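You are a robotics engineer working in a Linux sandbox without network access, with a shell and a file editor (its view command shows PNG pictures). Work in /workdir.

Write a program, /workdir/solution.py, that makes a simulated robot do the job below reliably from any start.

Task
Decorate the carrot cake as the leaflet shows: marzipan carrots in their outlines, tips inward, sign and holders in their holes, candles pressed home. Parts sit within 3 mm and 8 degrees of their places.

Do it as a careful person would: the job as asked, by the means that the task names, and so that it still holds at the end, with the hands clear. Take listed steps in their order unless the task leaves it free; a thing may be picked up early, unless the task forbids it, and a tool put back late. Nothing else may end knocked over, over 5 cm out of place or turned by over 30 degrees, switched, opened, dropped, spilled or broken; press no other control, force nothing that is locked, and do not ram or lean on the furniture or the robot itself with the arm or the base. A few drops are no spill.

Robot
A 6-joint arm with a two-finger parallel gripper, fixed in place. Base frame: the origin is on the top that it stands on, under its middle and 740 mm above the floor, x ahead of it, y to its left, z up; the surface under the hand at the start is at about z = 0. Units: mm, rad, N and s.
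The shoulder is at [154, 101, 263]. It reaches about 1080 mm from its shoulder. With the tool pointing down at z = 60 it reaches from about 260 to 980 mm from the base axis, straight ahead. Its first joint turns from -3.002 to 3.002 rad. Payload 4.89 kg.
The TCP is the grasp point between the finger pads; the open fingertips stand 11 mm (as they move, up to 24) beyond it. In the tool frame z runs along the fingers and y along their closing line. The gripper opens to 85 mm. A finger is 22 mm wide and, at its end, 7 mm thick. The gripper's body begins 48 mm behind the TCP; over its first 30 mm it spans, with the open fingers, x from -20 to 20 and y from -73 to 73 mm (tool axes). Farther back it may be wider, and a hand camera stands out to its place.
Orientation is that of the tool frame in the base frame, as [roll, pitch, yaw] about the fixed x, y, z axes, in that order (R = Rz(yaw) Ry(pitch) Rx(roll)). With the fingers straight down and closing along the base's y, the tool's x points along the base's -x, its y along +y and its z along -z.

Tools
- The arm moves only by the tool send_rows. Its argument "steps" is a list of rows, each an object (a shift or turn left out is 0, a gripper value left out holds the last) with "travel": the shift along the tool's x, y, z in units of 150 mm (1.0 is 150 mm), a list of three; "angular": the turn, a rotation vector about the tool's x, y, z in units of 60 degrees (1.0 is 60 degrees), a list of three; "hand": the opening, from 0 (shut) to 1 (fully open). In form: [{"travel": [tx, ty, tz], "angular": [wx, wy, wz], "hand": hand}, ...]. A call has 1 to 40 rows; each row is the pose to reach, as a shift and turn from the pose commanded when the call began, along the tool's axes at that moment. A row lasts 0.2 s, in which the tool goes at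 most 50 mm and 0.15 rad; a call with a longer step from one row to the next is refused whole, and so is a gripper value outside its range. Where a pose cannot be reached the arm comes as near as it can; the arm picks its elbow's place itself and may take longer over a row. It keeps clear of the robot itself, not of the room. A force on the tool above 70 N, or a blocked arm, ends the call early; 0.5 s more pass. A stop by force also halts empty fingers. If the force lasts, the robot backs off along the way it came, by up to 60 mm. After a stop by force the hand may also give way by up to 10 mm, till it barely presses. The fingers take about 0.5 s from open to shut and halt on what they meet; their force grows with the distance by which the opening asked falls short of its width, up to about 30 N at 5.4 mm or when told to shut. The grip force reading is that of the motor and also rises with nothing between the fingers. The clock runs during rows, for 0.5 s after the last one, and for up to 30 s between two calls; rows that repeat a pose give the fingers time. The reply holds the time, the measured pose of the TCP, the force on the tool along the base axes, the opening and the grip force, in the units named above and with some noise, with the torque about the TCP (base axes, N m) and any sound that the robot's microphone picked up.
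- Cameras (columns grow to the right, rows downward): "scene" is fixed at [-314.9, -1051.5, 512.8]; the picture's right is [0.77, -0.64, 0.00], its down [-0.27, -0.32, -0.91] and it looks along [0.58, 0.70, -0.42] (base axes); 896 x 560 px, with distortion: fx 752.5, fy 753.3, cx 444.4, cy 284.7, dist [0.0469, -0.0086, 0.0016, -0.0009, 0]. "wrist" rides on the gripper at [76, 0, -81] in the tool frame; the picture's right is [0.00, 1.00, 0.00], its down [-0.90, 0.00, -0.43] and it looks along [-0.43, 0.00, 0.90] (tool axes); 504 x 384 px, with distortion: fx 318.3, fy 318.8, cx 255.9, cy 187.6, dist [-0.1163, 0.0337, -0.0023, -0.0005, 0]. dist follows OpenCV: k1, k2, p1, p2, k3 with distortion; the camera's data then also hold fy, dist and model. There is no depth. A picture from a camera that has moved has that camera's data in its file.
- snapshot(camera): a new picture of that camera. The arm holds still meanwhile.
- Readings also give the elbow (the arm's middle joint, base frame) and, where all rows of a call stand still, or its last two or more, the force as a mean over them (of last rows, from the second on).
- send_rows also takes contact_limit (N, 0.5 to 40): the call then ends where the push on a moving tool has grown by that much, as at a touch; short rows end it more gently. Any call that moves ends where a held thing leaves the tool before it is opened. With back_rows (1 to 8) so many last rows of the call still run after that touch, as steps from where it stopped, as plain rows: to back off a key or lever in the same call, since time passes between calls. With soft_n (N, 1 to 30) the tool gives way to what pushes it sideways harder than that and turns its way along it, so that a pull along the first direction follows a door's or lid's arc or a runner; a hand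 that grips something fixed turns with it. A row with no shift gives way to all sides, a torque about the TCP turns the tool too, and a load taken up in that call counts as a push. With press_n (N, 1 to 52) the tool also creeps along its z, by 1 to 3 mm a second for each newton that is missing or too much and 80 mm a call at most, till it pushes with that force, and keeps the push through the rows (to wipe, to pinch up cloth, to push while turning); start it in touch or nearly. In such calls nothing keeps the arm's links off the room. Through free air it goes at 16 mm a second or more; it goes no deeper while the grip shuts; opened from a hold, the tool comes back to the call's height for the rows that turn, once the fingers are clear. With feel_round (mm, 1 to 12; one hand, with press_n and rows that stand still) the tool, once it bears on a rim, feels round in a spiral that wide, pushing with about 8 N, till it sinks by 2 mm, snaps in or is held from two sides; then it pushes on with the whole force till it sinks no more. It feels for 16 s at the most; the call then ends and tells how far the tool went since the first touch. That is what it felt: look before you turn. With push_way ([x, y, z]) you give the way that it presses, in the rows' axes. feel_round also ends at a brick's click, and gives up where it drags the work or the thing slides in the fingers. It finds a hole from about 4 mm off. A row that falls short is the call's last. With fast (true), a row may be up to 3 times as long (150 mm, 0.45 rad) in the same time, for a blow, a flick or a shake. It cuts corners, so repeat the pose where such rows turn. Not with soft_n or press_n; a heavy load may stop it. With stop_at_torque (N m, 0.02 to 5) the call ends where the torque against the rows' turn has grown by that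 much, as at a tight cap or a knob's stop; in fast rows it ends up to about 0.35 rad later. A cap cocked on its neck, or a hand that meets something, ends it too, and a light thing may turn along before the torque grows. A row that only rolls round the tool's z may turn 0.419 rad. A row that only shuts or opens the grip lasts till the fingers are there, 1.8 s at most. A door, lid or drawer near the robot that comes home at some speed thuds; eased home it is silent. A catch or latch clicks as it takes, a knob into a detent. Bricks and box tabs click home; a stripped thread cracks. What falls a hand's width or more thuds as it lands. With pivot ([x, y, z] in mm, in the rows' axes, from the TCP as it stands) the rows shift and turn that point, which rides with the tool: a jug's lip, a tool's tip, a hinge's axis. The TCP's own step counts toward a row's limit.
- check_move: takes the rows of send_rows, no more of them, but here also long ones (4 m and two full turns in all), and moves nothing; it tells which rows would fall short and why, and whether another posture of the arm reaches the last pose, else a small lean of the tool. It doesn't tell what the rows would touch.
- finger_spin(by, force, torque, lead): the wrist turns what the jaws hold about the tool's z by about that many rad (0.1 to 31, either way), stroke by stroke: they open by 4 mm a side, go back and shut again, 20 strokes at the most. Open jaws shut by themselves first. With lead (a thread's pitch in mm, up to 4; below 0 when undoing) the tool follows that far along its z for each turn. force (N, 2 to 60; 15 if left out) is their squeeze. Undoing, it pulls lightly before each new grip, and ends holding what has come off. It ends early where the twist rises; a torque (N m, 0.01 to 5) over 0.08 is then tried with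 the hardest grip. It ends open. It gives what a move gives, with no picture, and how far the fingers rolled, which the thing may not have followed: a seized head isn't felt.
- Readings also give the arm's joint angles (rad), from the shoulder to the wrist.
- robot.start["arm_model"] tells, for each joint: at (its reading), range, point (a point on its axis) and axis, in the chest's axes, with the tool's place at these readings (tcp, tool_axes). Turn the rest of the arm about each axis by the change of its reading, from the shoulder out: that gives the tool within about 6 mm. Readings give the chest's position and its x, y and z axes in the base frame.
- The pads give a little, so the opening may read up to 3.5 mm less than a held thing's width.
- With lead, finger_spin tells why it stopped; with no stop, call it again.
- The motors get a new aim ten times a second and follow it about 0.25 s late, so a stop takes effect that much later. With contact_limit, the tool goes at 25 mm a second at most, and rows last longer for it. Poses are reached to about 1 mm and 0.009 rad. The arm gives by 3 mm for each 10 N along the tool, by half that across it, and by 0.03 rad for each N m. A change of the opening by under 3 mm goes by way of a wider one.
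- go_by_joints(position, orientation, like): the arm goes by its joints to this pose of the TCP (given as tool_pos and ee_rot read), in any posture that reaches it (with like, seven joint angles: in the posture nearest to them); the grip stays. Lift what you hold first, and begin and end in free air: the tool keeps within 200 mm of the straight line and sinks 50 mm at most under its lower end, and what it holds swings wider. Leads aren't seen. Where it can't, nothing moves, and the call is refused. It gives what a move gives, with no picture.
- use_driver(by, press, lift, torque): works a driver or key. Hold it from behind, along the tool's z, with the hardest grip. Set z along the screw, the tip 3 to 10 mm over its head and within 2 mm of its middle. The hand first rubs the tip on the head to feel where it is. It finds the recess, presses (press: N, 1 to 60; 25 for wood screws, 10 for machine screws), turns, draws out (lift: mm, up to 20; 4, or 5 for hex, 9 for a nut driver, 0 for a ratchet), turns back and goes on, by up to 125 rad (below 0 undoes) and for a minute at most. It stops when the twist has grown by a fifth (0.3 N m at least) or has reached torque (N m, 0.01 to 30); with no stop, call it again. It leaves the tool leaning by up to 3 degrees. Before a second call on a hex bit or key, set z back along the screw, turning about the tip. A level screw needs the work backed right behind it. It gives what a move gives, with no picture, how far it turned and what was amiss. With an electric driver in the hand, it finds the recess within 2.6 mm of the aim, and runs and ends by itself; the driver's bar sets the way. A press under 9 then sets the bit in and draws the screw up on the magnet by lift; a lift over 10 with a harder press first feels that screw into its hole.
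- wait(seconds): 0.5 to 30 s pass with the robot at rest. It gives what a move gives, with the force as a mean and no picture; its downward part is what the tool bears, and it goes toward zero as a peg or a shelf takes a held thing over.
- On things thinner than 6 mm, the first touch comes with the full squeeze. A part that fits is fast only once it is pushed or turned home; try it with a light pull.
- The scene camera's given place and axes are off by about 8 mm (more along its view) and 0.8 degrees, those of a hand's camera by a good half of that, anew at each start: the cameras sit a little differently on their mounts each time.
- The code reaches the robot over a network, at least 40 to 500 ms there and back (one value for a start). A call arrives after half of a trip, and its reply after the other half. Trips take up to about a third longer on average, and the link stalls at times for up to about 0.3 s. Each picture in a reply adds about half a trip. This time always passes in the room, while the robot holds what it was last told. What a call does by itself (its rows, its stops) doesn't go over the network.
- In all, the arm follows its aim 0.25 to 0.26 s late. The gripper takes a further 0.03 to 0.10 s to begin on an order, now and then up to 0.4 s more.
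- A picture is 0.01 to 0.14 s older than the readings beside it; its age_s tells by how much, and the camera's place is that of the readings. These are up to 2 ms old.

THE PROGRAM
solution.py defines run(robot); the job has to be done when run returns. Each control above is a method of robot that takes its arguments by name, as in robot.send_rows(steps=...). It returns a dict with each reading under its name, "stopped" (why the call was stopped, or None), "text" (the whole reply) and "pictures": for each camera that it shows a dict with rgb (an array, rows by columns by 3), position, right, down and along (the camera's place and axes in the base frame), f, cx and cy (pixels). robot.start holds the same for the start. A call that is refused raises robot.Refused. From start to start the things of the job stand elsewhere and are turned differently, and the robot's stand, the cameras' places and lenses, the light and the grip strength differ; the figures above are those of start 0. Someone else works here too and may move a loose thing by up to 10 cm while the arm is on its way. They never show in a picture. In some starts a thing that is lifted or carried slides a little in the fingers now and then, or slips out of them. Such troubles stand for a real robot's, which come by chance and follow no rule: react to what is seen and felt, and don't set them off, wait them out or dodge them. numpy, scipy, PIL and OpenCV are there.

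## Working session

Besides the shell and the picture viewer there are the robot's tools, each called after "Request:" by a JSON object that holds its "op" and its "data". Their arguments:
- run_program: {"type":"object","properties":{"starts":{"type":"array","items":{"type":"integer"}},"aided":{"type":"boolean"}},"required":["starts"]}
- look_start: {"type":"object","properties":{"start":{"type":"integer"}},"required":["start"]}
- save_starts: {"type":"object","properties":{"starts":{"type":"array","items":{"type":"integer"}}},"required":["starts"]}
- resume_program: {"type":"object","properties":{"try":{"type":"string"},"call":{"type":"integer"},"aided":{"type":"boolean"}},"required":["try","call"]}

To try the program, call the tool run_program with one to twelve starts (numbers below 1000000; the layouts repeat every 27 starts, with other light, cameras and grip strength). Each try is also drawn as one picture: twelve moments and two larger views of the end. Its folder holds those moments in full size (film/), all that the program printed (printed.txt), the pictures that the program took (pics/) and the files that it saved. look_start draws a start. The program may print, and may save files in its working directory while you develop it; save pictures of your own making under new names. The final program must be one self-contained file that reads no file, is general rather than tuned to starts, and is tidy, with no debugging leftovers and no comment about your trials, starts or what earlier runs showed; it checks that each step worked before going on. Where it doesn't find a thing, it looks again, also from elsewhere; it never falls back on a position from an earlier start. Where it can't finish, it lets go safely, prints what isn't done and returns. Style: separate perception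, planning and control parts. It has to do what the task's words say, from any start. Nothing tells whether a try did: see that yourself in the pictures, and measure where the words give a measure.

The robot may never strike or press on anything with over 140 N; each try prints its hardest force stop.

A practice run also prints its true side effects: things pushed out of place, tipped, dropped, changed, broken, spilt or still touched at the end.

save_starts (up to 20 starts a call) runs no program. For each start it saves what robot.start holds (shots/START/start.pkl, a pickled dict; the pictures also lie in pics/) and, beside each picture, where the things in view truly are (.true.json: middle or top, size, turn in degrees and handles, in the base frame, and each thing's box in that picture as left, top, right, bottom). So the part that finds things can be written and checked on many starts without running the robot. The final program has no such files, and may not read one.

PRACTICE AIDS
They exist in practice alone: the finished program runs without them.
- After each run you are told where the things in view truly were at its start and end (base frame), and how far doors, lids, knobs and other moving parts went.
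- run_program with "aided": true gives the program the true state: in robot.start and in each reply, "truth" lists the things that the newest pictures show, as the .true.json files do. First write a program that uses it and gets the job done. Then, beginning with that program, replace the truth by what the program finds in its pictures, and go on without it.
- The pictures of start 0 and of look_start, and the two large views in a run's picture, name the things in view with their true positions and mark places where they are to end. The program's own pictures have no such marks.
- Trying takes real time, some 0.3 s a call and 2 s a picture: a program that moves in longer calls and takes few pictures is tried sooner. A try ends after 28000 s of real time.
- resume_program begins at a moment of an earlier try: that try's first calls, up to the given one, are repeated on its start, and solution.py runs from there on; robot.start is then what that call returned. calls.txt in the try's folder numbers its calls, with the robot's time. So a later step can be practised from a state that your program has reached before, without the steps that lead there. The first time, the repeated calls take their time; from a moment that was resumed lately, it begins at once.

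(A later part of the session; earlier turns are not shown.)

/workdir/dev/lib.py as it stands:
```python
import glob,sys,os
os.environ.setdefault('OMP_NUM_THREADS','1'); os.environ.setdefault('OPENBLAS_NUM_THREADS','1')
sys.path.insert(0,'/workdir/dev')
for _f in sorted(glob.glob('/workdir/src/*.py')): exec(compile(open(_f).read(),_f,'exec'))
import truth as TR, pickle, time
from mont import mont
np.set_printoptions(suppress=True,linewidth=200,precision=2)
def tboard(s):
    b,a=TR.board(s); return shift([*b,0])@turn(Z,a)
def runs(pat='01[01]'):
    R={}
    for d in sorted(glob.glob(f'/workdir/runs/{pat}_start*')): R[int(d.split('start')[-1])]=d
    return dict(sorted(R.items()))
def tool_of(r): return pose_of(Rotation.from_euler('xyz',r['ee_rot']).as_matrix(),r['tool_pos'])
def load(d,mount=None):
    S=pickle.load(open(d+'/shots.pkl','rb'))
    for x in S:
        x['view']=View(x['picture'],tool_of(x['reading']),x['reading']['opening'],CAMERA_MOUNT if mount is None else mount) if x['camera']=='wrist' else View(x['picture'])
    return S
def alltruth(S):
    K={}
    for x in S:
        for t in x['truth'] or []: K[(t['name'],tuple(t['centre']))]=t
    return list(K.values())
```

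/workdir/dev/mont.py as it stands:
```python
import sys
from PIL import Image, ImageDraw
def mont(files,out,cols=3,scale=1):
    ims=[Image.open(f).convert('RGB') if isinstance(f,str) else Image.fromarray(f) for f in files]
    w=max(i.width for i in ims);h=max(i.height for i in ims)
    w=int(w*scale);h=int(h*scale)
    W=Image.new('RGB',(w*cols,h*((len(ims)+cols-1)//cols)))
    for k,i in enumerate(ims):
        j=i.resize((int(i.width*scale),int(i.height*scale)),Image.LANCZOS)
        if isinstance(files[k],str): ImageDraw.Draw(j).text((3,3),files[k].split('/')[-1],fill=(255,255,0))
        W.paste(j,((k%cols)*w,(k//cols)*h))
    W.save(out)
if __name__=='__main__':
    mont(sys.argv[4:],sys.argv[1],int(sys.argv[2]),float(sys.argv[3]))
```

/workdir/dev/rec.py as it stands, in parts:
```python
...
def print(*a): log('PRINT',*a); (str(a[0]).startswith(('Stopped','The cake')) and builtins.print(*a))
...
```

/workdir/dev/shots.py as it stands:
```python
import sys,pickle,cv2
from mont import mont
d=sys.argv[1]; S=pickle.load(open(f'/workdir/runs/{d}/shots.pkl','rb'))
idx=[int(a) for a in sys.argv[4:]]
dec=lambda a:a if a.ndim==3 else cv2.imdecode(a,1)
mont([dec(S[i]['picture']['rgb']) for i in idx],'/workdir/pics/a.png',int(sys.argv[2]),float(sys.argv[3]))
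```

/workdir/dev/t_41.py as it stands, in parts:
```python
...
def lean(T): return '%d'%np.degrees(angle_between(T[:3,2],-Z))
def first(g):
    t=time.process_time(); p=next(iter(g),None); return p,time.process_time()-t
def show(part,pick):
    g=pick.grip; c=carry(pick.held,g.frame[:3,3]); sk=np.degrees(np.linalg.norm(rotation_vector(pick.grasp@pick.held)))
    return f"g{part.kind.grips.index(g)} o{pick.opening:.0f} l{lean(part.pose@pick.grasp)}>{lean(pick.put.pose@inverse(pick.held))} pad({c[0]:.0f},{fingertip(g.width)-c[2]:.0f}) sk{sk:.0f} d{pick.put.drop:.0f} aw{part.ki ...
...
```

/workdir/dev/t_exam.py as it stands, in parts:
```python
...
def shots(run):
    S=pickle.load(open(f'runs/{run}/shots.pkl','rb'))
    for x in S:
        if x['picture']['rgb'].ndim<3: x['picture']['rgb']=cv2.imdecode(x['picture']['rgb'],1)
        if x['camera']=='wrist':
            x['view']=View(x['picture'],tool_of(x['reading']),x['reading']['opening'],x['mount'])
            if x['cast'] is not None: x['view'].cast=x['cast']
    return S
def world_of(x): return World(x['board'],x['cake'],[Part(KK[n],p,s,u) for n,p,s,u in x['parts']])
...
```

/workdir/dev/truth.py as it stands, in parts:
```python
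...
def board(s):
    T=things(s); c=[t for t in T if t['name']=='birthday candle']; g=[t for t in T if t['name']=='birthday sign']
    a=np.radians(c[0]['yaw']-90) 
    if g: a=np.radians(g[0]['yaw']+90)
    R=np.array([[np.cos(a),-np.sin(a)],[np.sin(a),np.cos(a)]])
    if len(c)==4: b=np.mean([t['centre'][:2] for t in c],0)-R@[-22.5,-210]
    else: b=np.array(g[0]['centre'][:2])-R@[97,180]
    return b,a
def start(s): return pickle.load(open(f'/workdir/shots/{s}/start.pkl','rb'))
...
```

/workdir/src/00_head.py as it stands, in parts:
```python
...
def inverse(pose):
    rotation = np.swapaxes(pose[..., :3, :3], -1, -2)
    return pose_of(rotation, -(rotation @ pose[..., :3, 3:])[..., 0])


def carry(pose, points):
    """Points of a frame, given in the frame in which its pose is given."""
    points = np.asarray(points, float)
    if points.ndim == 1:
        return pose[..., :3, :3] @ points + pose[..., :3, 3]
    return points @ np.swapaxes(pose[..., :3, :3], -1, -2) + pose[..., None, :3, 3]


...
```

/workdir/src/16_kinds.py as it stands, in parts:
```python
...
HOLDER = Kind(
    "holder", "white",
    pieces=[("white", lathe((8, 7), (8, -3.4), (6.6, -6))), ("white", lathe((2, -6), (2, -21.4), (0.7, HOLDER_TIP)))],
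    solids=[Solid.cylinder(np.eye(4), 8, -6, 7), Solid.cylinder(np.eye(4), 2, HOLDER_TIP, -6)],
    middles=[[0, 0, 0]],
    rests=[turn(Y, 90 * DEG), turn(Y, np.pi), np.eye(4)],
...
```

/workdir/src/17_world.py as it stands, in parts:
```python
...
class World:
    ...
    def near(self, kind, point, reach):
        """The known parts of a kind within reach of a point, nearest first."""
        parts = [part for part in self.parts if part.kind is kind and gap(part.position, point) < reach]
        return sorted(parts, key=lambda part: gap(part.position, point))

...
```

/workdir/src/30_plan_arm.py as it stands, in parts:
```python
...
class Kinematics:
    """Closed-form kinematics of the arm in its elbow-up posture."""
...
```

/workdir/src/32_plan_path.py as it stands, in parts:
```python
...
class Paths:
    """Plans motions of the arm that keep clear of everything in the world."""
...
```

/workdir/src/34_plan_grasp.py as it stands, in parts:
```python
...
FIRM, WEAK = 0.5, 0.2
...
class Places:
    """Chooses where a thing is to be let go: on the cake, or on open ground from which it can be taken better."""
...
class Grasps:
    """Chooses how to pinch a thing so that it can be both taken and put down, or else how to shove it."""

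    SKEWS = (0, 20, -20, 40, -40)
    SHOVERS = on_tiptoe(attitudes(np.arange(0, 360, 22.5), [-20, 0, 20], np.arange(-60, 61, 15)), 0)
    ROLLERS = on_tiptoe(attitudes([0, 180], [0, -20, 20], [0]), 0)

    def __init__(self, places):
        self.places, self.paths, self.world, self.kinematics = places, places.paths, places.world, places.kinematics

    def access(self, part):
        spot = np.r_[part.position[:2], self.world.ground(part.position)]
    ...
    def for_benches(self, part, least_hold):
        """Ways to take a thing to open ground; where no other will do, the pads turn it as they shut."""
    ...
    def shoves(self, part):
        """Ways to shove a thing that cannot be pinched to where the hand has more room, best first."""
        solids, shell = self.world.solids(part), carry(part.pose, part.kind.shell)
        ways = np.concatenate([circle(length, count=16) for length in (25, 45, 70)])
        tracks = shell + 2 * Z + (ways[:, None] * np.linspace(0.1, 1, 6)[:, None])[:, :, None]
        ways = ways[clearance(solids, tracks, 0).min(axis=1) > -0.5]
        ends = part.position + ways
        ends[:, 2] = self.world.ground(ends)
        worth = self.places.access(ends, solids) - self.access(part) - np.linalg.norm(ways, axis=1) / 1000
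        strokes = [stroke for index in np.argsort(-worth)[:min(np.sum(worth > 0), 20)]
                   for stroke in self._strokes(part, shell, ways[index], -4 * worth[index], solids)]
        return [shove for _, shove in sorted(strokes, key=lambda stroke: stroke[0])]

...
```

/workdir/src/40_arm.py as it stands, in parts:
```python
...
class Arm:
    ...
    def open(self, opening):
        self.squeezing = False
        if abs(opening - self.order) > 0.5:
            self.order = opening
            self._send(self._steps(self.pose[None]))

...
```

Request:
{"op": "run_program", "data": {"starts": [35,37,7,9,16,2,105,163,64,62], "aided": true}}

```text
start 35: the program ran to its end; ended at 1085 s after 735 calls; force stops 0; side effects: none; picture: runs/036_start35/film.png
truly, at the start (base frame, mm): carrot cake middle [485.0, -191.0, 46.0], turned 97.0 degrees; candle holder middle [404.0, -399.0, 18.0], turned 24.0 degrees; candle holder middle [254.0, -445.0, 19.0], turned -72.0 degrees; candle holder middle [197.0, -313.0, 17.0], turned 155.0 degrees; candle holder middle [161.0, -315.0, 8.0], turned -111.0 degrees; marzipan carrot middle [777.0, -400.0, 7.0], turned -73.0 degrees; marzipan carrot middle [660.0, -154.0, 7.0], turned 1.0 degrees; marzipan carrot middle [724.0, -240.0, 7.0], turned -92.0 degrees; birthday sign middle [660.0, -409.0, 48.0], turned -180.0 degrees; birthday candle middle [270.0, -207.0, 41.0], turned 0.0 degrees; birthday candle middle [270.0, -262.0, 41.0], turned 0.0 degrees; birthday candle middle [270.0, -317.0, 41.0], turned 0.0 degrees; birthday candle middle [270.0, -372.0, 41.0], turned 0.0 degrees; leaflet middle [480.0, -572.0, 133.0], turned 180.0 degrees; cake board middle [480.0, -312.0, 16.0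], turned -180.0 degrees
truly, at the end (base frame, mm): carrot cake middle [485.0, -191.0, 46.0], turned 97.0 degrees; candle holder middle [451.0, -233.0, 77.0], turned 143.0 degrees; candle holder middle [443.0, -158.0, 77.0], turned -167.0 degrees; candle holder middle [528.0, -224.0, 77.0], turned 4.0 degrees; candle holder middle [519.0, -148.0, 77.0], turned -159.0 degrees; marzipan carrot middle [491.0, -236.0, 85.0], turned -83.0 degrees; marzipan carrot middle [479.0, -146.0, 85.0], turned 97.0 degrees; marzipan carrot middle [530.0, -185.0, 85.0], turned 6.0 degrees; birthday sign middle [422.0, -199.0, 92.0], turned 97.0 degrees; birthday candle middle [443.0, -158.0, 115.0], turned 37.0 degrees; birthday candle middle [451.0, -233.0, 115.0], turned 21.0 degrees; birthday candle middle [528.0, -224.0, 115.0], turned 36.0 degrees; birthday candle middle [519.0, -148.0, 115.0], turned 37.0 degrees; cake board middle [480.0, -312.0, 16.0], turned 180.0 degrees; leaflet middle [480.0, -572.0, 133.0], turned 180.0 degrees
The cake is decorated.

start 37: the program ran to its end; ended at 844 s after 597 calls; force stops 0; side effects: none; picture: runs/036_start37/film.png
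truly, at the start (base frame, mm): carrot cake middle [140.0, -344.0, 44.0], turned 98.0 degrees; candle holder middle [363.0, -636.0, 17.0], turned -29.0 degrees; candle holder middle [422.0, -581.0, 18.0], turned 151.0 degrees; candle holder middle [368.0, -427.0, 18.0], turned -180.0 degrees; candle holder middle [311.0, -312.0, 18.0], turned 0.0 degrees; marzipan carrot middle [422.0, -349.0, 17.0], turned 42.0 degrees; marzipan carrot middle [330.0, -467.0, 17.0], turned 115.0 degrees; marzipan carrot middle [390.0, -281.0, 17.0], turned -48.0 degrees; birthday sign middle [409.0, -190.0, 48.0], turned -90.0 degrees; birthday candle middle [207.0, -580.0, 41.0], turned 90.0 degrees; birthday candle middle [262.0, -580.0, 41.0], turned 90.0 degrees; birthday candle middle [317.0, -580.0, 41.0], turned 90.0 degrees; birthday candle middle [372.0, -580.0, 41.0], turned 90.0 degrees; leaflet middle [572.0, -370.0, 133.0], turned -90.0 degrees; cake board middle [312.0, -370.0, 16.0], turned -90.0 degrees
truly, at the end (base frame, mm): carrot cake middle [140.0, -344.0, 44.0], turned 98.0 degrees; candle holder middle [169.0, -301.0, 78.0], turned -55.0 degrees; candle holder middle [93.0, -312.0, 70.0], turned -173.0 degrees; candle holder middle [105.0, -387.0, 71.0], turned 140.0 degrees; candle holder middle [179.0, -376.0, 79.0], turned -129.0 degrees; marzipan carrot middle [129.0, -300.0, 81.0], turned 98.0 degrees; marzipan carrot middle [181.0, -337.0, 87.0], turned 8.0 degrees; marzipan carrot middle [142.0, -388.0, 83.0], turned -82.0 degrees; birthday sign middle [71.0, -353.0, 83.0], turned 98.0 degrees; birthday candle middle [101.0, -387.0, 109.0], turned 40.0 degrees; birthday candle middle [89.0, -312.0, 108.0], turned 84.0 degrees; birthday candle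 middle [175.0, -376.0, 117.0], turned 66.0 degrees; birthday candle middle [164.0, -301.0, 116.0], turned 8.0 degrees; cake board middle [313.0, -370.0, 16.0], turned -90.0 degrees; leaflet middle [572.0, -370.0, 133.0], turned -90.0 degrees
The cake is decorated.

start 7: the program ran to its end; ended at 1026 s after 656 calls; force stops 0; side effects: none; picture: runs/036_start7/film.png
truly, at the start (base frame, mm): carrot cake middle [518.0, -147.0, 46.0], turned -45.0 degrees; candle holder middle [778.0, -314.0, 17.0], turned -33.0 degrees; candle holder middle [579.0, -14.0, 18.0], turned 114.0 degrees; candle holder middle [756.0, -272.0, 8.0], turned -91.0 degrees; candle holder middle [709.0, -356.0, 17.0], turned -71.0 degrees; marzipan carrot middle [337.0, -225.0, 7.0], turned 138.0 degrees; marzipan carrot middle [291.0, -173.0, 7.0], turned -39.0 degrees; marzipan carrot middle [386.0, 50.0, 17.0], turned -175.0 degrees; birthday sign middle [459.0, 48.0, 48.0], turned -45.0 degrees; birthday candle middle [592.0, -370.0, 41.0], turned 135.0 degrees; birthday candle middle [631.0, -331.0, 41.0], turned 135.0 degrees; birthday candle middle [670.0, -292.0, 41.0], turned 135.0 degrees; birthday candle middle [709.0, -253.0, 41.0], turned 135.0 degrees; cake board middle [518.0, -147.0, 16.0], turned -45.0 degrees; leaflet middle [701.0, 37.0, 133.0], turned -45.0 degrees
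truly, at the end (base frame, mm): carrot cake middle [518.0, -147.0, 46.0], turned -45.0 degrees; candle holder middle [571.0, -147.0, 77.0], turned -30.0 degrees; candle holder middle [518.0, -201.0, 77.0], turned 171.0 degrees; candle holder middle [517.0, -93.0, 77.0], turned -103.0 degrees; candle holder middle [463.0, -147.0, 77.0], turned 35.0 degrees; marzipan carrot middle [486.0, -178.0, 85.0], turned -135.0 degrees; marzipan carrot middle [550.0, -178.0, 85.0], turned -45.0 degrees; marzipan carrot middle [487.0, -116.0, 85.0], turned 137.0 degrees; birthday sign middle [564.0, -101.0, 92.0], turned -45.0 degrees; birthday candle middle [463.0, -147.0, 115.0], turned 134.0 degrees; birthday candle middle [518.0, -201.0, 115.0], turned 136.0 degrees; birthday candle middle [571.0, -147.0, 115.0], turned 134.0 degrees; birthday candle middle [517.0, -93.0, 115.0], turned 135.0 degrees; cake board middle [518.0, -147.0, 16.0], turned -45.0 degrees; leaflet middle [701.0, 37.0, 133.0], turned -45.0 degrees
The cake is decorated.

start 9: the program ran to its end; ended at 1001 s after 719 calls; force stops 0; side effects: none; picture: runs/036_start9/film.png
truly, at the start (base frame, mm): carrot cake middle [100.0, -450.0, 46.0], turned 7.0 degrees; candle holder middle [159.0, -639.0, 18.0], turned 79.0 degrees; candle holder middle [24.0, -579.0, 17.0], turned 33.0 degrees; candle holder middle [215.0, -707.0, 10.0], turned -25.0 degrees; candle holder middle [345.0, -316.0, 18.0], turned -161.0 degrees; marzipan carrot middle [62.0, -305.0, 17.0], turned -151.0 degrees; marzipan carrot middle [327.0, -485.0, 17.0], turned -133.0 degrees; marzipan carrot middle [262.0, -571.0, 17.0], turned 100.0 degrees; birthday sign middle [301.0, -282.0, 48.0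], turned -89.0 degrees; birthday candle middle [108.0, -676.0, 41.0], turned 91.0 degrees; birthday candle middle [163.0, -675.0, 41.0], turned 91.0 degrees; birthday candle middle [218.0, -674.0, 41.0], turned 91.0 degrees; birthday candle middle [273.0, -673.0, 41.0], turned 91.0 degrees; cake board middle [208.0, -464.0, 16.0], turned -89.0 degrees
truly, at the end (base frame, mm): carrot cake middle [100.0, -450.0, 46.0], turned 7.0 degrees; candle holder middle [159.0, -639.0, 18.0], turned 79.0 degrees; candle holder middle [67.0, -493.0, 77.0], turned 99.0 degrees; candle holder middle [143.0, -484.0, 77.0], turned 174.0 degrees; candle holder middle [133.0, -408.0, 77.0], turned -154.0 degrees; marzipan carrot middle [105.0, -495.0, 85.0], turned -83.0 degrees; marzipan carrot middle [56.0, -457.0, 85.0], turned -172.0 degrees; marzipan carrot middle [145.0, -445.0, 85.0], turned 7.0 degrees; birthday sign middle [301.0, -282.0, 48.0], turned -89.0 degrees; birthday candle middle [108.0, -676.0, 41.0], turned 91.0 degrees; birthday candle middle [163.0, -675.0, 41.0], turned 91.0 degrees; birthday candle middle [218.0, -674.0, 41.0], turned 91.0 degrees; birthday candle middle [273.0, -673.0, 41.0], turned 91.0 degrees; cake board middle [208.0, -464.0, 16.0], turned -89.0 degrees; leaflet middle [472.0, -470.0, 133.0], turned -90.0 degrees
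Stopped: it has taken too many tries. Not on the cake: holder, sign, candle, candle, candle, candle.

start 16: the program ran to its end; ended at 1175 s after 789 calls; force stops 0; side effects: none; picture: runs/036_start16/film.png
truly, at the start (base frame, mm): carrot cake middle [212.0, -470.0, 46.0], turned -90.0 degrees; candle holder middle [60.0, -324.0, 12.0], turned 28.0 degrees; candle holder middle [54.0, -300.0, 8.0], turned -15.0 degrees; candle holder middle [186.0, -737.0, 7.0], turned -46.0 degrees; candle holder middle [274.0, -340.0, 18.0], turned -78.0 degrees; marzipan carrot middle [238.0, -150.0, 7.0], turned -68.0 degrees; marzipan carrot middle [311.0, -195.0, 7.0], turned 175.0 degrees; marzipan carrot middle [42.0, -516.0, 7.0], turned 102.0 degrees; birthday sign middle [309.0, -290.0, 48.0], turned -90.0 degrees; birthday candle middle [107.0, -680.0, 41.0], turned 90.0 degrees; birthday candle middle [162.0, -680.0, 41.0], turned 90.0 degrees; birthday candle middle [217.0, -680.0, 41.0], turned 90.0 degrees; birthday candle middle [272.0, -680.0, 41.0], turned 90.0 degrees; leaflet middle [472.0, -470.0, 133.0], turned -90.0 degrees; cake board middle [212.0, -470.0, 16.0], turned -90.0 degrees
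truly, at the end (base frame, mm): carrot cake middle [212.0, -470.0, 46.0], turned -90.0 degrees; candle holder middle [174.0, -432.0, 77.0], turned 107.0 degrees; candle holder middle [250.0, -509.0, 77.0], turned -172.0 degrees; candle holder middle [251.0, -432.0, 77.0], turned 37.0 degrees; candle holder middle [174.0, -508.0, 77.0], turned 133.0 degrees; marzipan carrot middle [167.0, -469.0, 85.0], turned -180.0 degrees; marzipan carrot middle [213.0, -514.0, 85.0], turned -89.0 degrees; marzipan carrot middle [213.0, -427.0, 85.0], turned 90.0 degrees; birthday sign middle [276.0, -471.0, 92.0], turned -90.0 degrees; birthday candle middle [174.0, -432.0, 115.0], turned 87.0 degrees; birthday candle middle [174.0, -508.0, 115.0], turned 90.0 degrees; birthday candle middle [250.0, -509.0, 115.0], turned 106.0 degrees; birthday candle middle [251.0, -432.0, 115.0], turned 88.0 degrees; cake board middle [212.0, -470.0, 16.0], turned -90.0 degrees; leaflet middle [472.0, -470.0, 133.0], turned -90.0 degrees
The cake is decorated.

start 2: the program ran to its end; ended at 1004 s after 673 calls; force stops 0; side effects: none; picture: runs/036_start2/film.png
truly, at the start (base frame, mm): carrot cake middle [266.0, -412.0, 46.0], turned 12.0 degrees; candle holder middle [339.0, -701.0, 17.0], turned 180.0 degrees; candle holder middle [152.0, -462.0, 17.0], turned -58.0 degrees; candle holder middle [451.0, -561.0, 18.0], turned 168.0 degrees; candle holder middle [434.0, -456.0, 18.0], turned -84.0 degrees; marzipan carrot middle [186.0, -214.0, 17.0], turned 172.0 degrees; marzipan carrot middle [396.0, -138.0, 7.0], turned -5.0 degrees; marzipan carrot middle [301.0, -214.0, 17.0], turned 47.0 degrees; birthday sign middle [409.0, -240.0, 48.0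], turned -90.0 degrees; birthday candle middle [207.0, -630.0, 41.0], turned 90.0 degrees; birthday candle middle [262.0, -630.0, 41.0], turned 90.0 degrees; birthday candle middle [317.0, -630.0, 41.0], turned 90.0 degrees; birthday candle middle [372.0, -630.0, 41.0], turned 90.0 degrees; cake board middle [312.0, -420.0, 16.0], turned -90.0 degrees
truly, at the end (base frame, mm): carrot cake middle [266.0, -412.0, 46.0], turned 12.0 degrees; candle holder middle [312.0, -442.0, 77.0], turned -81.0 degrees; candle holder middle [221.0, -383.0, 77.0], turned -150.0 degrees; candle holder middle [296.0, -367.0, 77.0], turned -151.0 degrees; candle holder middle [237.0, -458.0, 77.0], turned 145.0 degrees; marzipan carrot middle [224.0, -420.0, 85.0], turned -169.0 degrees; marzipan carrot middle [275.0, -456.0, 85.0], turned -79.0 degrees; marzipan carrot middle [310.0, -402.0, 85.0], turned 11.0 degrees; birthday sign middle [253.0, -350.0, 92.0], turned 12.0 degrees; birthday candle middle [221.0, -383.0, 115.0], turned 103.0 degrees; birthday candle middle [312.0, -442.0, 115.0], turned 103.0 degrees; birthday candle middle [296.0, -367.0, 115.0], turned 85.0 degrees; birthday candle middle [237.0, -458.0, 115.0], turned 87.0 degrees; cake board middle [312.0, -420.0, 16.0], turned -90.0 degrees; leaflet middle [572.0, -420.0, 133.0], turned -90.0 degrees
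The cake is decorated.

start 105: the program ran to its end; ended at 914 s after 678 calls; force stops 0; side effects: none; picture: runs/036_start105/film.png
truly, at the start (base frame, mm): carrot cake middle [480.0, -312.0, 46.0], turned -180.0 degrees; candle holder middle [505.0, -107.0, 17.0], turned 5.0 degrees; candle holder middle [224.0, -418.0, 17.0], turned 172.0 degrees; candle holder middle [633.0, -367.0, 19.0], turned 154.0 degrees; candle holder middle [508.0, -70.0, 17.0], turned 44.0 degrees; marzipan carrot middle [655.0, -122.0, 7.0], turned 159.0 degrees; marzipan carrot middle [673.0, -215.0, 17.0], turned 52.0 degrees; marzipan carrot middle [770.0, -405.0, 7.0], turned 1.0 degrees; birthday sign middle [660.0, -409.0, 48.0], turned 180.0 degrees; birthday candle middle [270.0, -207.0, 41.0], turned 0.0 degrees; birthday candle middle [270.0, -262.0, 41.0], turned 0.0 degrees; birthday candle middle [270.0, -317.0, 41.0], turned 0.0 degrees; birthday candle middle [270.0, -372.0, 41.0], turned 0.0 degrees; leaflet middle [485.0, -574.0, 133.0], turned -180.0 degrees; cake board middle [480.0, -312.0, 16.0], turned -180.0 degrees
truly, at the end (base frame, mm): carrot cake middle [480.0, -312.0, 46.0], turned 180.0 degrees; candle holder middle [442.0, -350.0, 77.0], turned 158.0 degrees; candle holder middle [442.0, -274.0, 77.0], turned 7.0 degrees; candle holder middle [518.0, -274.0, 77.0], turned -65.0 degrees; candle holder middle [518.0, -351.0, 77.0], turned 132.0 degrees; marzipan carrot middle [481.0, -268.0, 85.0], turned 91.0 degrees; marzipan carrot middle [435.0, -312.0, 85.0], turned -180.0 degrees; marzipan carrot middle [525.0, -312.0, 85.0], turned 0.0 degrees; birthday sign middle [481.0, -377.0, 92.0], turned -180.0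 degrees; birthday candle middle [518.0, -274.0, 115.0], turned 31.0 degrees; birthday candle middle [442.0, -274.0, 115.0], turned 16.0 degrees; birthday candle middle [442.0, -350.0, 115.0], turned 30.0 degrees; birthday candle middle [518.0, -351.0, 115.0], turned 54.0 degrees; cake board middle [480.0, -312.0, 16.0], turned 180.0 degrees; leaflet middle [485.0, -574.0, 133.0], turned -180.0 degrees
The cake is decorated.

start 163: the program ran to its end; ended at 922 s after 669 calls; force stops 0; side effects: none; picture: runs/036_start163/film.png
truly, at the start (base frame, mm): carrot cake middle [262.0, -470.0, 46.0], turned -90.0 degrees; candle holder middle [164.0, -283.0, 19.0], turned 89.0 degrees; candle holder middle [65.0, -415.0, 17.0], turned 1.0 degrees; candle holder middle [59.0, -658.0, 17.0], turned -32.0 degrees; candle holder middle [183.0, -730.0, 8.0], turned 38.0 degrees; marzipan carrot middle [100.0, -535.0, 13.0], turned -7.0 degrees; marzipan carrot middle [294.0, -179.0, 7.0], turned -131.0 degrees; marzipan carrot middle [309.0, -276.0, 17.0], turned -134.0 degrees; birthday sign middle [359.0, -290.0, 48.0], turned -90.0 degrees; birthday candle middle [157.0, -680.0, 41.0], turned 90.0 degrees; birthday candle middle [212.0, -680.0, 41.0], turned 90.0 degrees; birthday candle middle [267.0, -680.0, 41.0], turned 90.0 degrees; birthday candle middle [322.0, -680.0, 41.0], turned 90.0 degrees; cake board middle [262.0, -470.0, 16.0], turned -90.0 degrees; leaflet middle [522.0, -470.0, 133.0], turned -90.0 degrees
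truly, at the end (base frame, mm): carrot cake middle [262.0, -470.0, 46.0], turned -90.0 degrees; candle holder middle [224.0, -432.0, 77.0], turned -177.0 degrees; candle holder middle [300.0, -432.0, 77.0], turned -53.0 degrees; candle holder middle [301.0, -508.0, 77.0], turned -174.0 degrees; candle holder middle [224.0, -508.0, 77.0], turned -132.0 degrees; marzipan carrot middle [264.0, -425.0, 85.0], turned 90.0 degrees; marzipan carrot middle [263.0, -515.0, 85.0], turned -90.0 degrees; marzipan carrot middle [217.0, -470.0, 85.0], turned 179.0 degrees; birthday sign middle [328.0, -470.0, 92.0], turned -90.0 degrees; birthday candle middle [224.0, -432.0, 115.0], turned 90.0 degrees; birthday candle middle [224.0, -508.0, 115.0], turned 93.0 degrees; birthday candle middle [301.0, -508.0, 115.0], turned 105.0 degrees; birthday candle middle [300.0, -432.0, 115.0], turned 87.0 degrees; cake board middle [262.0, -470.0, 16.0], turned -90.0 degrees; leaflet middle [522.0, -470.0, 133.0], turned -90.0 degrees
The cake is decorated.

start 64: the program ran to its end; ended at 1675 s after 1116 calls; force stops 0; side effects: none; picture: runs/036_start64/film.png
truly, at the start (base frame, mm): carrot cake middle [140.0, -344.0, 44.0], turned 98.0 degrees; candle holder middle [363.0, -636.0, 17.0], turned -29.0 degrees; candle holder middle [422.0, -581.0, 18.0], turned 151.0 degrees; candle holder middle [368.0, -427.0, 18.0], turned -180.0 degrees; candle holder middle [311.0, -312.0, 18.0], turned 0.0 degrees; marzipan carrot middle [422.0, -349.0, 17.0], turned 42.0 degrees; marzipan carrot middle [330.0, -467.0, 17.0], turned 115.0 degrees; marzipan carrot middle [390.0, -281.0, 17.0], turned -48.0 degrees; birthday sign middle [409.0, -190.0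, 48.0], turned -90.0 degrees; birthday candle middle [207.0, -580.0, 41.0], turned 90.0 degrees; birthday candle middle [262.0, -580.0, 41.0], turned 90.0 degrees; birthday candle middle [317.0, -580.0, 41.0], turned 90.0 degrees; birthday candle middle [372.0, -580.0, 41.0], turned 90.0 degrees
truly, at the end (base frame, mm): carrot cake middle [140.0, -344.0, 44.0], turned 98.0 degrees; candle holder middle [168.0, -301.0, 78.0], turned -51.0 degrees; candle holder middle [93.0, -312.0, 70.0], turned -169.0 degrees; candle holder middle [105.0, -387.0, 71.0], turned 145.0 degrees; candle holder middle [180.0, -377.0, 79.0], turned -126.0 degrees; marzipan carrot middle [142.0, -389.0, 83.0], turned -82.0 degrees; marzipan carrot middle [179.0, -338.0, 87.0], turned 8.0 degrees; marzipan carrot middle [128.0, -299.0, 81.0], turned 98.0 degrees; birthday sign middle [70.0, -353.0, 83.0], turned 98.0 degrees; birthday candle middle [101.0, -387.0, 109.0], turned 38.0 degrees; birthday candle middle [89.0, -312.0, 108.0], turned 84.0 degrees; birthday candle middle [176.0, -377.0, 117.0], turned 66.0 degrees; birthday candle middle [164.0, -301.0, 116.0], turned 8.0 degrees; cake board middle [313.0, -370.0, 16.0], turned -90.0 degrees; leaflet middle [572.0, -370.0, 133.0], turned -90.0 degrees
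The cake is decorated.

start 62: the program ran to its end; ended at 1067 s after 752 calls; force stops 0; side effects: none; picture: runs/036_start62/film.png
truly, at the start (base frame, mm): carrot cake middle [485.0, -191.0, 46.0], turned 97.0 degrees; candle holder middle [404.0, -399.0, 18.0], turned 24.0 degrees; candle holder middle [254.0, -445.0, 19.0], turned -72.0 degrees; candle holder middle [197.0, -313.0, 17.0], turned 155.0 degrees; candle holder middle [161.0, -315.0, 8.0], turned -111.0 degrees; marzipan carrot middle [777.0, -400.0, 7.0], turned -73.0 degrees; marzipan carrot middle [660.0, -154.0, 7.0], turned 1.0 degrees; marzipan carrot middle [724.0, -240.0, 7.0], turned -92.0 degrees; birthday sign middle [660.0, -409.0, 48.0], turned -180.0 degrees; birthday candle middle [270.0, -207.0, 41.0], turned 0.0 degrees; birthday candle middle [270.0, -262.0, 41.0], turned 0.0 degrees; birthday candle middle [270.0, -317.0, 41.0], turned 0.0 degrees; birthday candle middle [270.0, -372.0, 41.0], turned 0.0 degrees; leaflet middle [480.0, -572.0, 133.0], turned 180.0 degrees
truly, at the end (base frame, mm): carrot cake middle [485.0, -189.0, 46.0], turned 96.0 degrees; candle holder middle [519.0, -147.0, 77.0], turned -52.0 degrees; candle holder middle [443.0, -156.0, 77.0], turned -108.0 degrees; candle holder middle [452.0, -232.0, 77.0], turned 93.0 degrees; candle holder middle [527.0, -223.0, 77.0], turned 134.0 degrees; marzipan carrot middle [490.0, -234.0, 85.0], turned -83.0 degrees; marzipan carrot middle [481.0, -145.0, 85.0], turned 96.0 degrees; marzipan carrot middle [529.0, -184.0, 85.0], turned 8.0 degrees; birthday sign middle [422.0, -197.0, 92.0], turned 96.0 degrees; birthday candle middle [443.0, -156.0, 115.0], turned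 23.0 degrees; birthday candle middle [452.0, -232.0, 115.0], turned 21.0 degrees; birthday candle middle [527.0, -223.0, 115.0], turned 39.0 degrees; birthday candle middle [519.0, -147.0, 115.0], turned 49.0 degrees; cake board middle [479.0, -310.0, 16.0], turned 179.0 degrees; leaflet middle [480.0, -572.0, 133.0], turned 180.0 degrees
The cake is decorated.
```

```bash
cd /workdir; cp -r src dev/src_036; ./py dev/check.py 036 | cut -c1-220; cat dev/ev.sh; dev/ev.sh 036_start9 45 50 150
```

```text
036_start105 real 1041 cpu 52 shots 124 clock 914.0 | car3 xy1.1 z-0.2..0.0 t0 y1 | hol4 xy0.7 z0.1..0.3 t0 | sig1 xy1.4 z-0.2..-0.2 t1 y0 | can4 xy0.7 z-0.4..-0.2 t0
      {'The cake is decorated.': 1, 'SHOVE True': 1, 'bench': 3, 'GONE': 2, 'DOUBT': 1}
036_start16 real 1253 cpu 66 shots 137 clock 1174.4 | car3 xy1.7 z0.3..0.5 t0 y1 | hol4 xy0.8 z0.6..0.8 t0 | sig1 xy0.9 z0.3..0.3 t1 y0 | can4 xy0.8 z0.1..0.3 t0
      {'the carrot is no longer where it was.': 1, 'the holder is no longer where it was.': 1, 'the hand cannot get at a holder.': 1, 'The holder has slid in the fingers.': 1, 'The cake is decorated.': 1, 'bench': 5, 'LO
036_start163 real 1040 cpu 55 shots 119 clock 922.0 | car3 xy2.1 z0.2..0.3 t0 y1 | hol4 xy0.5 z0.5..0.6 t0 | sig1 xy1.7 z0.1..0.1 t3 y0 | can4 xy0.5 z0.0..0.1 t0
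      {'The cake is decorated.': 1, 'bench': 4, 'GONE': 1, 'NOWAY': 2}
036_start2 real 1126 cpu 58 shots 121 clock 1003.4 | car3 xy1.3 z-0.2..-0.1 t0 y1 | hol4 xy0.7 z0.0..0.2 t0 | sig1 xy0.6 z-0.5..-0.5 t0 y0 | can4 xy0.6 z-0.5..-0.3 t0
      {'The cake is decorated.': 1, 'bench': 3, 'DOUBT': 5}
036_start35 real 1154 cpu 54 shots 137 clock 1084.8 | car3 xy1.5 z-1.1..-1.0 t0 y1 | hol4 xy1.2 z-0.8..-0.7 t0 | sig1 xy0.6 z-1.2..-1.2 t2 y0 | can4 xy1.1 z-1.3..-1.2 t0
      {'The carrot has slid in the fingers.': 1, 'the hand cannot bring the carrot there.': 1, 'The cake is decorated.': 1, 'SHOVE True': 3, 'GONE': 1, 'bench': 1, 'LOWERED False': 1}
036_start37 real 940 cpu 59 shots 115 clock 843.4 | car3 xy2.2 z-0.6..0.2 t0 y0 | hol4 xy0.7 z0.4..0.7 t0 | sig1 xy0.7 z0.6..0.6 t1 y0 | can4 xy0.9 z0.2..0.4 t0
      {'The cake is decorated.': 1, 'DOUBT': 1}
036_start62 real 1173 cpu 54 shots 130 clock 1066.3 | car3 xy1.3 z0.4..0.5 t0 y1 | hol4 xy0.9 z0.6..0.9 t0 | sig1 xy0.9 z0.1..0.1 t2 y1 | can4 xy0.9 z0.1..0.4 t0
      {'The cake is decorated.': 1, 'SHOVE True': 4, 'GONE': 1, 'bench': 1, 'LOWERED False': 7}
036_start64 real 1919 cpu 76 shots 193 clock 1674.2 | car3 xy1.9 z-0.2..0.1 t0 y0 | hol4 xy1.0 z0.2..1.0 t0 | sig1 xy1.6 z0.9..0.9 t4 y0 | can4 xy1.2 z-0.1..0.7 t0
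      {'the fingers did not get hold of the carrot.': 1, 'The sign has slid in the fingers.': 6, 'the hand cannot bring the sign there.': 1, 'the sign does not go into its place.': 2, 'the sign is no longer where it was.
036_start7 real 1081 cpu 52 shots 120 clock 1025.6 | car3 xy1.0 z-0.1..0.2 t0 y2 | hol4 xy0.9 z0.1..0.6 t0 | sig1 xy1.3 z0.2..0.2 t2 y0 | can4 xy1.0 z-0.4..0.1 t0
      {'the holder is no longer where it was.': 1, 'The candle has slid in the fingers.': 1, 'The cake is decorated.': 1, 'bench': 3, 'GONE': 1}
036_start9 real 1081 cpu 97 shots 150 clock 1000.5 | car3 xy1.5 z-0.0..0.3 t0 y1 | hol4 xy156.6 z-58.8..0.5 t92 | sig1 xy233.5 z-44.6..-44.6 t3 y6 | can4 xy229.9 z-74.6..-74.1 t0
      {'the fingers did not get hold of the carrot.': 1, 'the hand cannot get at a holder.': 32, 'Stopped: it has taken too many tries. Not on the': 1, 'NOWAY': 6, 'bench': 4, 'GONE': 1}
#!/bin/bash
# ev.sh run [from] [count] [width]: events of a run, compact
grep -vE '^   #|SEATED|^CAKE \[|^CONFIRM|^RWU|^FINALCAKE|^BEARINGS' /workdir/runs/$1/log.txt | sed -E 's/ +/ /g; s/\[ /\[/g; s/ \]/\]/g; s/Trying again: //; s/ttilt/tt/; s/tyaw/ty/; s/ADVANCE ([a-z]+) cpu ([0-9]+) clock ([0-9]+)[.0-9]*/c\2/; s/EXAMINE/EX/; s/LOWERED/LOW/; s/CAKE NOT CONFIRMED/CAKE?/' | cut -c1-150 | awk '/^(c[0-9]|TOOK|HOVER|LOW|EX|NOWAY|SHOVE|CAKE|PRESS)/{printf " | %s",$0; next}{printf "\n%s",$0}' | tail -n +${2:-1} | head -n ${3:-30} | cut -c1-${4:-260}; echo
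FIND  | EX holder [168.8 -641.1 18.] tilt 90 yaw -11 err [0.5 -0.2 0.] tt 92 ty 79.0 | c69
PRINT the hand cannot get at a holder.
FIND  | EX holder [168.7 -640.9 17.9] tilt 90 yaw -11 err [0.3 -0.1 -0.1] tt 92 ty 79.0 | c70
PRINT the hand cannot get at a holder.
FIND  | EX holder [168.6 -641.1 18.] tilt 90 yaw -11 err [0.3 -0.2 -0.] tt 92 ty 79.0 | c72
PRINT the hand cannot get at a holder.
FIND  | EX holder [168.5 -641. 18.] tilt 90 yaw -11 err [0.2 -0.2 -0.] tt 92 ty 79.0 | c74
PRINT the hand cannot get at a holder.
FIND  | EX holder [168.7 -641.2 18.] tilt 90 yaw -11 err [0.4 -0.3 0.] tt 92 ty 79.0 | c76
PRINT the hand cannot get at a holder.
FIND  | EX holder [168.4 -641.1 18.] tilt 90 yaw -11 err [0.1 -0.3 0.] tt 92 ty 79.0 | c78
PRINT the hand cannot get at a holder.
FIND  | EX holder [168.7 -641.2 18.] tilt 90 yaw -11 err [0.4 -0.4 0.] tt 92 ty 79.0 | c79
PRINT the hand cannot get at a holder.
FIND  | EX holder [168.3 -641. 18.] tilt 90 yaw -11 err [-0. -0.2 -0.] tt 92 ty 79.0 | c80
PRINT the hand cannot get at a holder.
FIND  | EX holder [168.9 -641.1 18.] tilt 90 yaw -11 err [0.5 -0.2 -0.] tt 92 ty 79.0 | c82
PRINT the hand cannot get at a holder.
FIND  | EX holder [168.3 -640.8 18.] tilt 90 yaw -11 err [-0.1 -0. -0.] tt 92 ty 79.0 | c84
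PRINT the hand cannot get at a holder.
FIND  | EX holder [168.8 -641. 18.] tilt 90 yaw -11 err [0.5 -0.2 0.] tt 92 ty 79.0 | c85
PRINT the hand cannot get at a holder.
FIND  | EX holder [168.5 -640.8 18.] tilt 90 yaw -11 err [0.2 -0. -0.] tt 92 ty 79.0 | c87
PRINT the hand cannot get at a holder.
FIND  | EX holder [168.9 -641. 18.] tilt 90 yaw -11 err [0.5 -0.2 -0.] tt 92 ty 79.0 | c89
PRINT the hand cannot get at a holder.
FIND  | EX holder [168.4 -641. 18.] tilt 90 yaw -11 err [0.1 -0.2 -0.] tt 92 ty 79.0 | c91
PRINT the hand cannot get at a holder.
FIND  | EX holder [168.9 -641. 18.] tilt 90 yaw -11 err [0.6 -0.1 -0.] tt 92 ty 79.0 | c93
PRINT the hand cannot get at a holder.
FIND  | EX holder [168.6 -640.9 18.] tilt 90 yaw -11 err [0.3 -0.1 -0.] tt 92 ty 79.0 | c94
PRINT the hand cannot get at a holder.
FIND  | EX holder [168.9 -641. 18.] tilt 90 yaw -11 err [0.6 -0.2 0.] tt 92 ty 79.0 | c96
PRINT the hand cannot get at a holder.
PRINT Stopped: it has taken too many tries. Not on the cake: holder, sign, candle, candle, candle, candle.
real 1081 cpu 97 shots 150 clock 1000.5
```

```bash
cd /workdir && dev/ev.sh 036_start9 1 20 330; cat dev/t_41.py; ./py dev/shots.py 036_start9 2 1.5 148 149
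```

```text
JOINTS [-89.9 -10. 0. 122. 112. 90.1 -90.]
FIND  | EX carrot [58.6 -307. 16.5] tilt 0 yaw -151 err [1. 0.4 -0.5] tt 1 ty -151.0 | c17 | NOWAY | NOWAY | NOWAY | NOWAY | NOWAY | NOWAY | TOOK carrot grip 0 o40>15.5 29v pad(6,3) skew20 bench | HOVER -1 d0 30v pt0
FIND  | EX carrot [16. -719.4 6.5] tilt 0 yaw -122 err [0.6 0.9 -0.5] tt 0 ty -122.0 | c19 | TOOK carrot grip 0 o32>15.8 0 pad(0,4)  | HOVER 1 d0 0 pt0 | LOW True 
FIND  | EX carrot [260.7 -566.7 16.5] tilt 0 yaw 101 err [-0.4 -0.6 -0.5] tt 0 ty 100.0 | c22 | TOOK carrot grip 0 o32>15.6 0 pad(0,4)  | HOVER 2 d0 0 pt0 | CAKE? | HOVER 2 d0 0 pt0 | LOW True 
FIND  | EX carrot [323.7 -487.9 16.5] tilt 0 yaw -133 err [0.1 0.8 -0.5] tt 0 ty -133.0 | c26
PRINT the fingers did not get hold of the carrot.
FIND  | EX carrot [323.7 -487.9 16.5] GONE | EX carrot [292.3 -403.7 16.5] tilt 0 yaw 154 err [0.8 0.1 -0.5] tt 0 ty 153.0 | c28 | TOOK carrot grip 0 o32>15.5 15^ pad(-4,3)  | HOVER 0 d0 14^ pt0 | CAKE? | HOVER 0 d0 14^ pt0 | LOW True 
FIND  | EX holder [24.1 -579.1 7.] tilt 180 yaw 93 err [0.1 -0.1 -0.5] tt 180 ty 33.0 | c31 | TOOK holder grip 1 o32>3.9 14v pad(0,9) bench | HOVER -1 d1 59^ pt105
FIND  | EX holder [34.6 -739.1 8.] tilt 90 yaw -56 err [0.2 -0.3 -0.] tt 90 ty 34.0 | c33 | TOOK holder grip 0 o32>16.1 15v pad(-0,3)  | HOVER 3 d6 75^ pt0 | LOW True 
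FIND  | EX holder [168.5 -641.1 18.] tilt 90 yaw -11 err [0.2 -0.3 -0.] tt 92 ty 79.0 | c35
PRINT the hand cannot get at a holder.
FIND  | EX holder [207.4 -712.7 8.9] tilt 98 yaw -140 err [-0.4 0.3 0.3] tt 99 ty -25.0 | c37 | TOOK holder grip 0 o21>15.4 17^ pad(0,2) bench | HOVER -1 d0 0 pt90
FIND  | EX holder [17.8 -717.5 8.] tilt 90 yaw -164 err [-0.1 0.2 -0.] tt 90 ty -74.0 | c38 | TOOK holder grip 0 o32>16.1 15v pad(-0,3)  | HOVER 2 d6 75^ pt0 | LOW True 
FIND  | EX holder [342.4 -306.9 18.] tilt 90 yaw 108 err [0.4 0. -0.] tt 92 ty -161.0 | c40 | TOOK holder grip 1 o25>4.1 14 pad(4,2) bench | HOVER -1 d0 0 pt90
FIND  | EX holder [265.6 -442.6 18.] tilt 90 yaw 99 err [-0. -0. 0.] tt 90 ty -171.0 | c42 | TOOK holder grip 0 o32>15.5 30v pad(2,3)  | HOVER 1 d6 60^ pt0 | CAKE? | HOVER 1 d6 59^ pt0 | LOW True 
FIND  | EX holder [168.5 -640.9 18.] tilt 90 yaw -11 err [0.1 -0.1 -0.] tt 92 ty 79.0 | c44
PRINT the hand cannot get at a holder.
FIND  | EX holder [168.6 -641.3 18.] tilt 90 yaw -11 err [0.3 -0.5 0.] tt 92 ty 79.0 | c46
PRINT the hand cannot get at a holder.

from t_exam import *
def lean(T): return '%d'%np.degrees(angle_between(T[:3,2],-Z))
def first(g):
    t=time.process_time(); p=next(iter(g),None); return p,time.process_time()-t
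def show(part,pick):
    g=pick.grip; c=carry(pick.held,g.frame[:3,3]); sk=np.degrees(np.linalg.norm(rotation_vector(pick.grasp@pick.held)))
    return f"g{part.kind.grips.index(g)} o{pick.opening:.0f} l{lean(part.pose@pick.grasp)}>{lean(pick.put.pose@inverse(pick.held))} pad({c[0]:.0f},{fingertip(g.width)-c[2]:.0f}) sk{sk:.0f} d{pick.put.drop:.0f} aw{part.kind.awkward(pick.put.pose[2,:3]):.1f}"
if __name__=='__main__':
  S=shots('025_start41'); st=pickle.load(open('shots/14/start.pkl','rb'))
  for i in (90,101,110,119,128):
    w=world_of(S[i]); G=Grasps(Places(Paths(Kinematics(st),w)))
    part=w.near(HOLDER,np.array([278,-599,18]),20)[0]; print(i,carry(inverse(w.board),part.position),w.board[:2,3])
    for h in (FIRM,WEAK):
        p,t=first(G.for_benches(part,h)); print('  ',h,p and show(part,p),round(t,1))
    print('  shoves',len(G.shoves(part)))
```

View /workdir/pics/a.png

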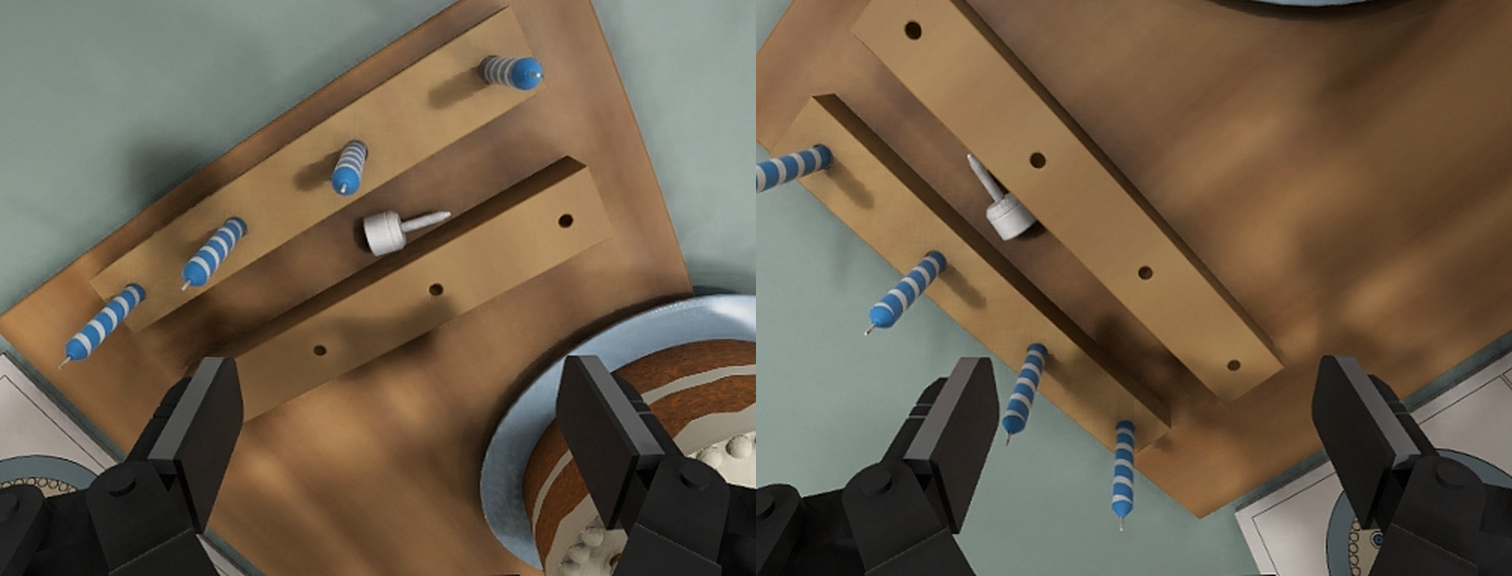

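```bash
cd /workdir && cat dev/t_exam.py | head -30; cat > dev/t_9.py <<'E'
from t_41 import *
import lib
S=shots('036_start9'); st=pickle.load(open('shots/9/start.pkl','rb'))
for i in (100,110,120,130,149):
    w=world_of(S[i]); G=Grasps(Places(Paths(Kinematics(st),w)))
    part=w.near(HOLDER,np.array([168,-641,18]),20)[0]; print(i,carry(inverse(w.board),part.position),w.board[:2,3])
    for h in (FIRM,WEAK):
        p,t=first(G.for_benches(part,h)); print('  ',h,p and show(part,p),round(t,1))
    t=time.process_time(); sh=G.shoves(part); print('  shoves',len(sh),[(s.way.round(),lean(s.start)) for s in sh[:2]],round(time.process_time()-t,1))
E
sed -i 's/SKEWS = (0, 20, -20, 40, -40)/SKEWS = (0, 10, -10, 20, -20, 30, -30, 40, -40)/; s/ways = np.concatenate(\[circle(length, count=16) for length in (25, 45, 70)\])/ways = np.concatenate([circle(length, count=16) for length in (25, 45, 70, 110, 150)]) @ self.world.board[:3, :3].T/' src/34_plan_grasp.py; ./py dev/t_9.py
```

```text
from lib import *
KK={k.name:k for k in LEAFLET_ORDER}; NAMES={'carrot':('marzipan carrot',[-5,0,0]),'holder':('candle holder',[0,0,-9.5])}
def shots(run):
    S=pickle.load(open(f'runs/{run}/shots.pkl','rb'))
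    for x in S:
        if x['picture']['rgb'].ndim<3: x['picture']['rgb']=cv2.imdecode(x['picture']['rgb'],1)
        if x['camera']=='wrist':
            x['view']=View(x['picture'],tool_of(x['reading']),x['reading']['opening'],x['mount'])
            if x['cast'] is not None: x['view'].cast=x['cast']
    return S
def world_of(x): return World(x['board'],x['cake'],[Part(KK[n],p,s,u) for n,p,s,u in x['parts']])
if __name__=='__main__':
  for run in sys.argv[1:]:
    S=shots(run); seen=set(); i=0; out=[]
    while i<len(S)-1:
        a,b=S[i],S[i+1]
        if not(a['tag'].endswith('examine') and b['tag'].endswith('examine')): i+=1; continue
        i+=2; V=[a['view'],b['view']]; w=world_of(b)
        for kn,(tn,mid) in NAMES.items():
          for t in b['truth']:
            c=np.array(t['centre']); key=(tuple(c),t['tilt'])
            if t['name']!=tn or key in seen or c[2]>40 or max(abs(gap(v.eye,c)-190) for v in V)>14 or max(np.abs(v.project(c)-v.centre).max() for v in V)>110: continue
            seen.add(key); K=KK[kn]; F=spot_parts(V,K,w,c,40)
            if not F: out.append(f"{kn[0]} t{t['tilt']} NONE"); continue
            p,sc=min(F,key=lambda f:gap(carry(f[0],mid),c)); e=carry(p,mid)-c; tilt=np.degrees(angle_between(p[:3,2],Z))
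            if abs(e).max()>1 or abs(tilt-t['tilt'])>4 or t['tilt'] not in(0,1,90,92,180): out.append(f"{kn[0]} t{t['tilt']}>{tilt:.0f} {sc:.2f} ({e[0]:.1f},{e[1]:.1f},{e[2]:.1f})")
    print(run,len(seen),' | '.join(out),flush=True)
100 [ -44.22 -176.06   18.  ] [ 208.86 -463.98]
   0.5 None 0.6
   0.2 g2 o52 l0>0 pad(4,5) sk10 d0 aw0.0 0.6
  shoves 1 [(array([-150.,   -3.,    0.]), '14')] 0.4
110 [ -43.79 -176.1    18.  ] [ 208.86 -463.98]
   0.5 None 0.5
   0.2 g2 o52 l0>0 pad(4,5) sk10 d0 aw0.0 0.5
  shoves 1 [(array([-150.,   -3.,    0.]), '14')] 0.3
120 [ -43.94 -176.04   17.94] [ 208.86 -463.98]
   0.5 None 0.4
   0.2 g2 o52 l0>0 pad(4,5) sk10 d0 aw0.0 0.5
  shoves 1 [(array([-150.,   -3.,    0.]), '14')] 0.3
130 [ -43.87 -176.3    18.  ] [ 208.86 -463.98]
   0.5 None 0.5
   0.2 g2 o52 l0>0 pad(4,5) sk10 d0 aw0.0 0.5
  shoves 4 [(array([-150.,   -3.,    0.]), '14'), (array([-150.,   -3.,    0.]), '29')] 0.3
149 [ -44.01 -176.04   18.  ] [ 208.86 -463.98]
   0.5 None 0.5
   0.2 g2 o52 l0>0 pad(4,5) sk10 d0 aw0.0 0.5
  shoves 1 [(array([-150.,   -3.,    0.]), '14')] 0.3
```

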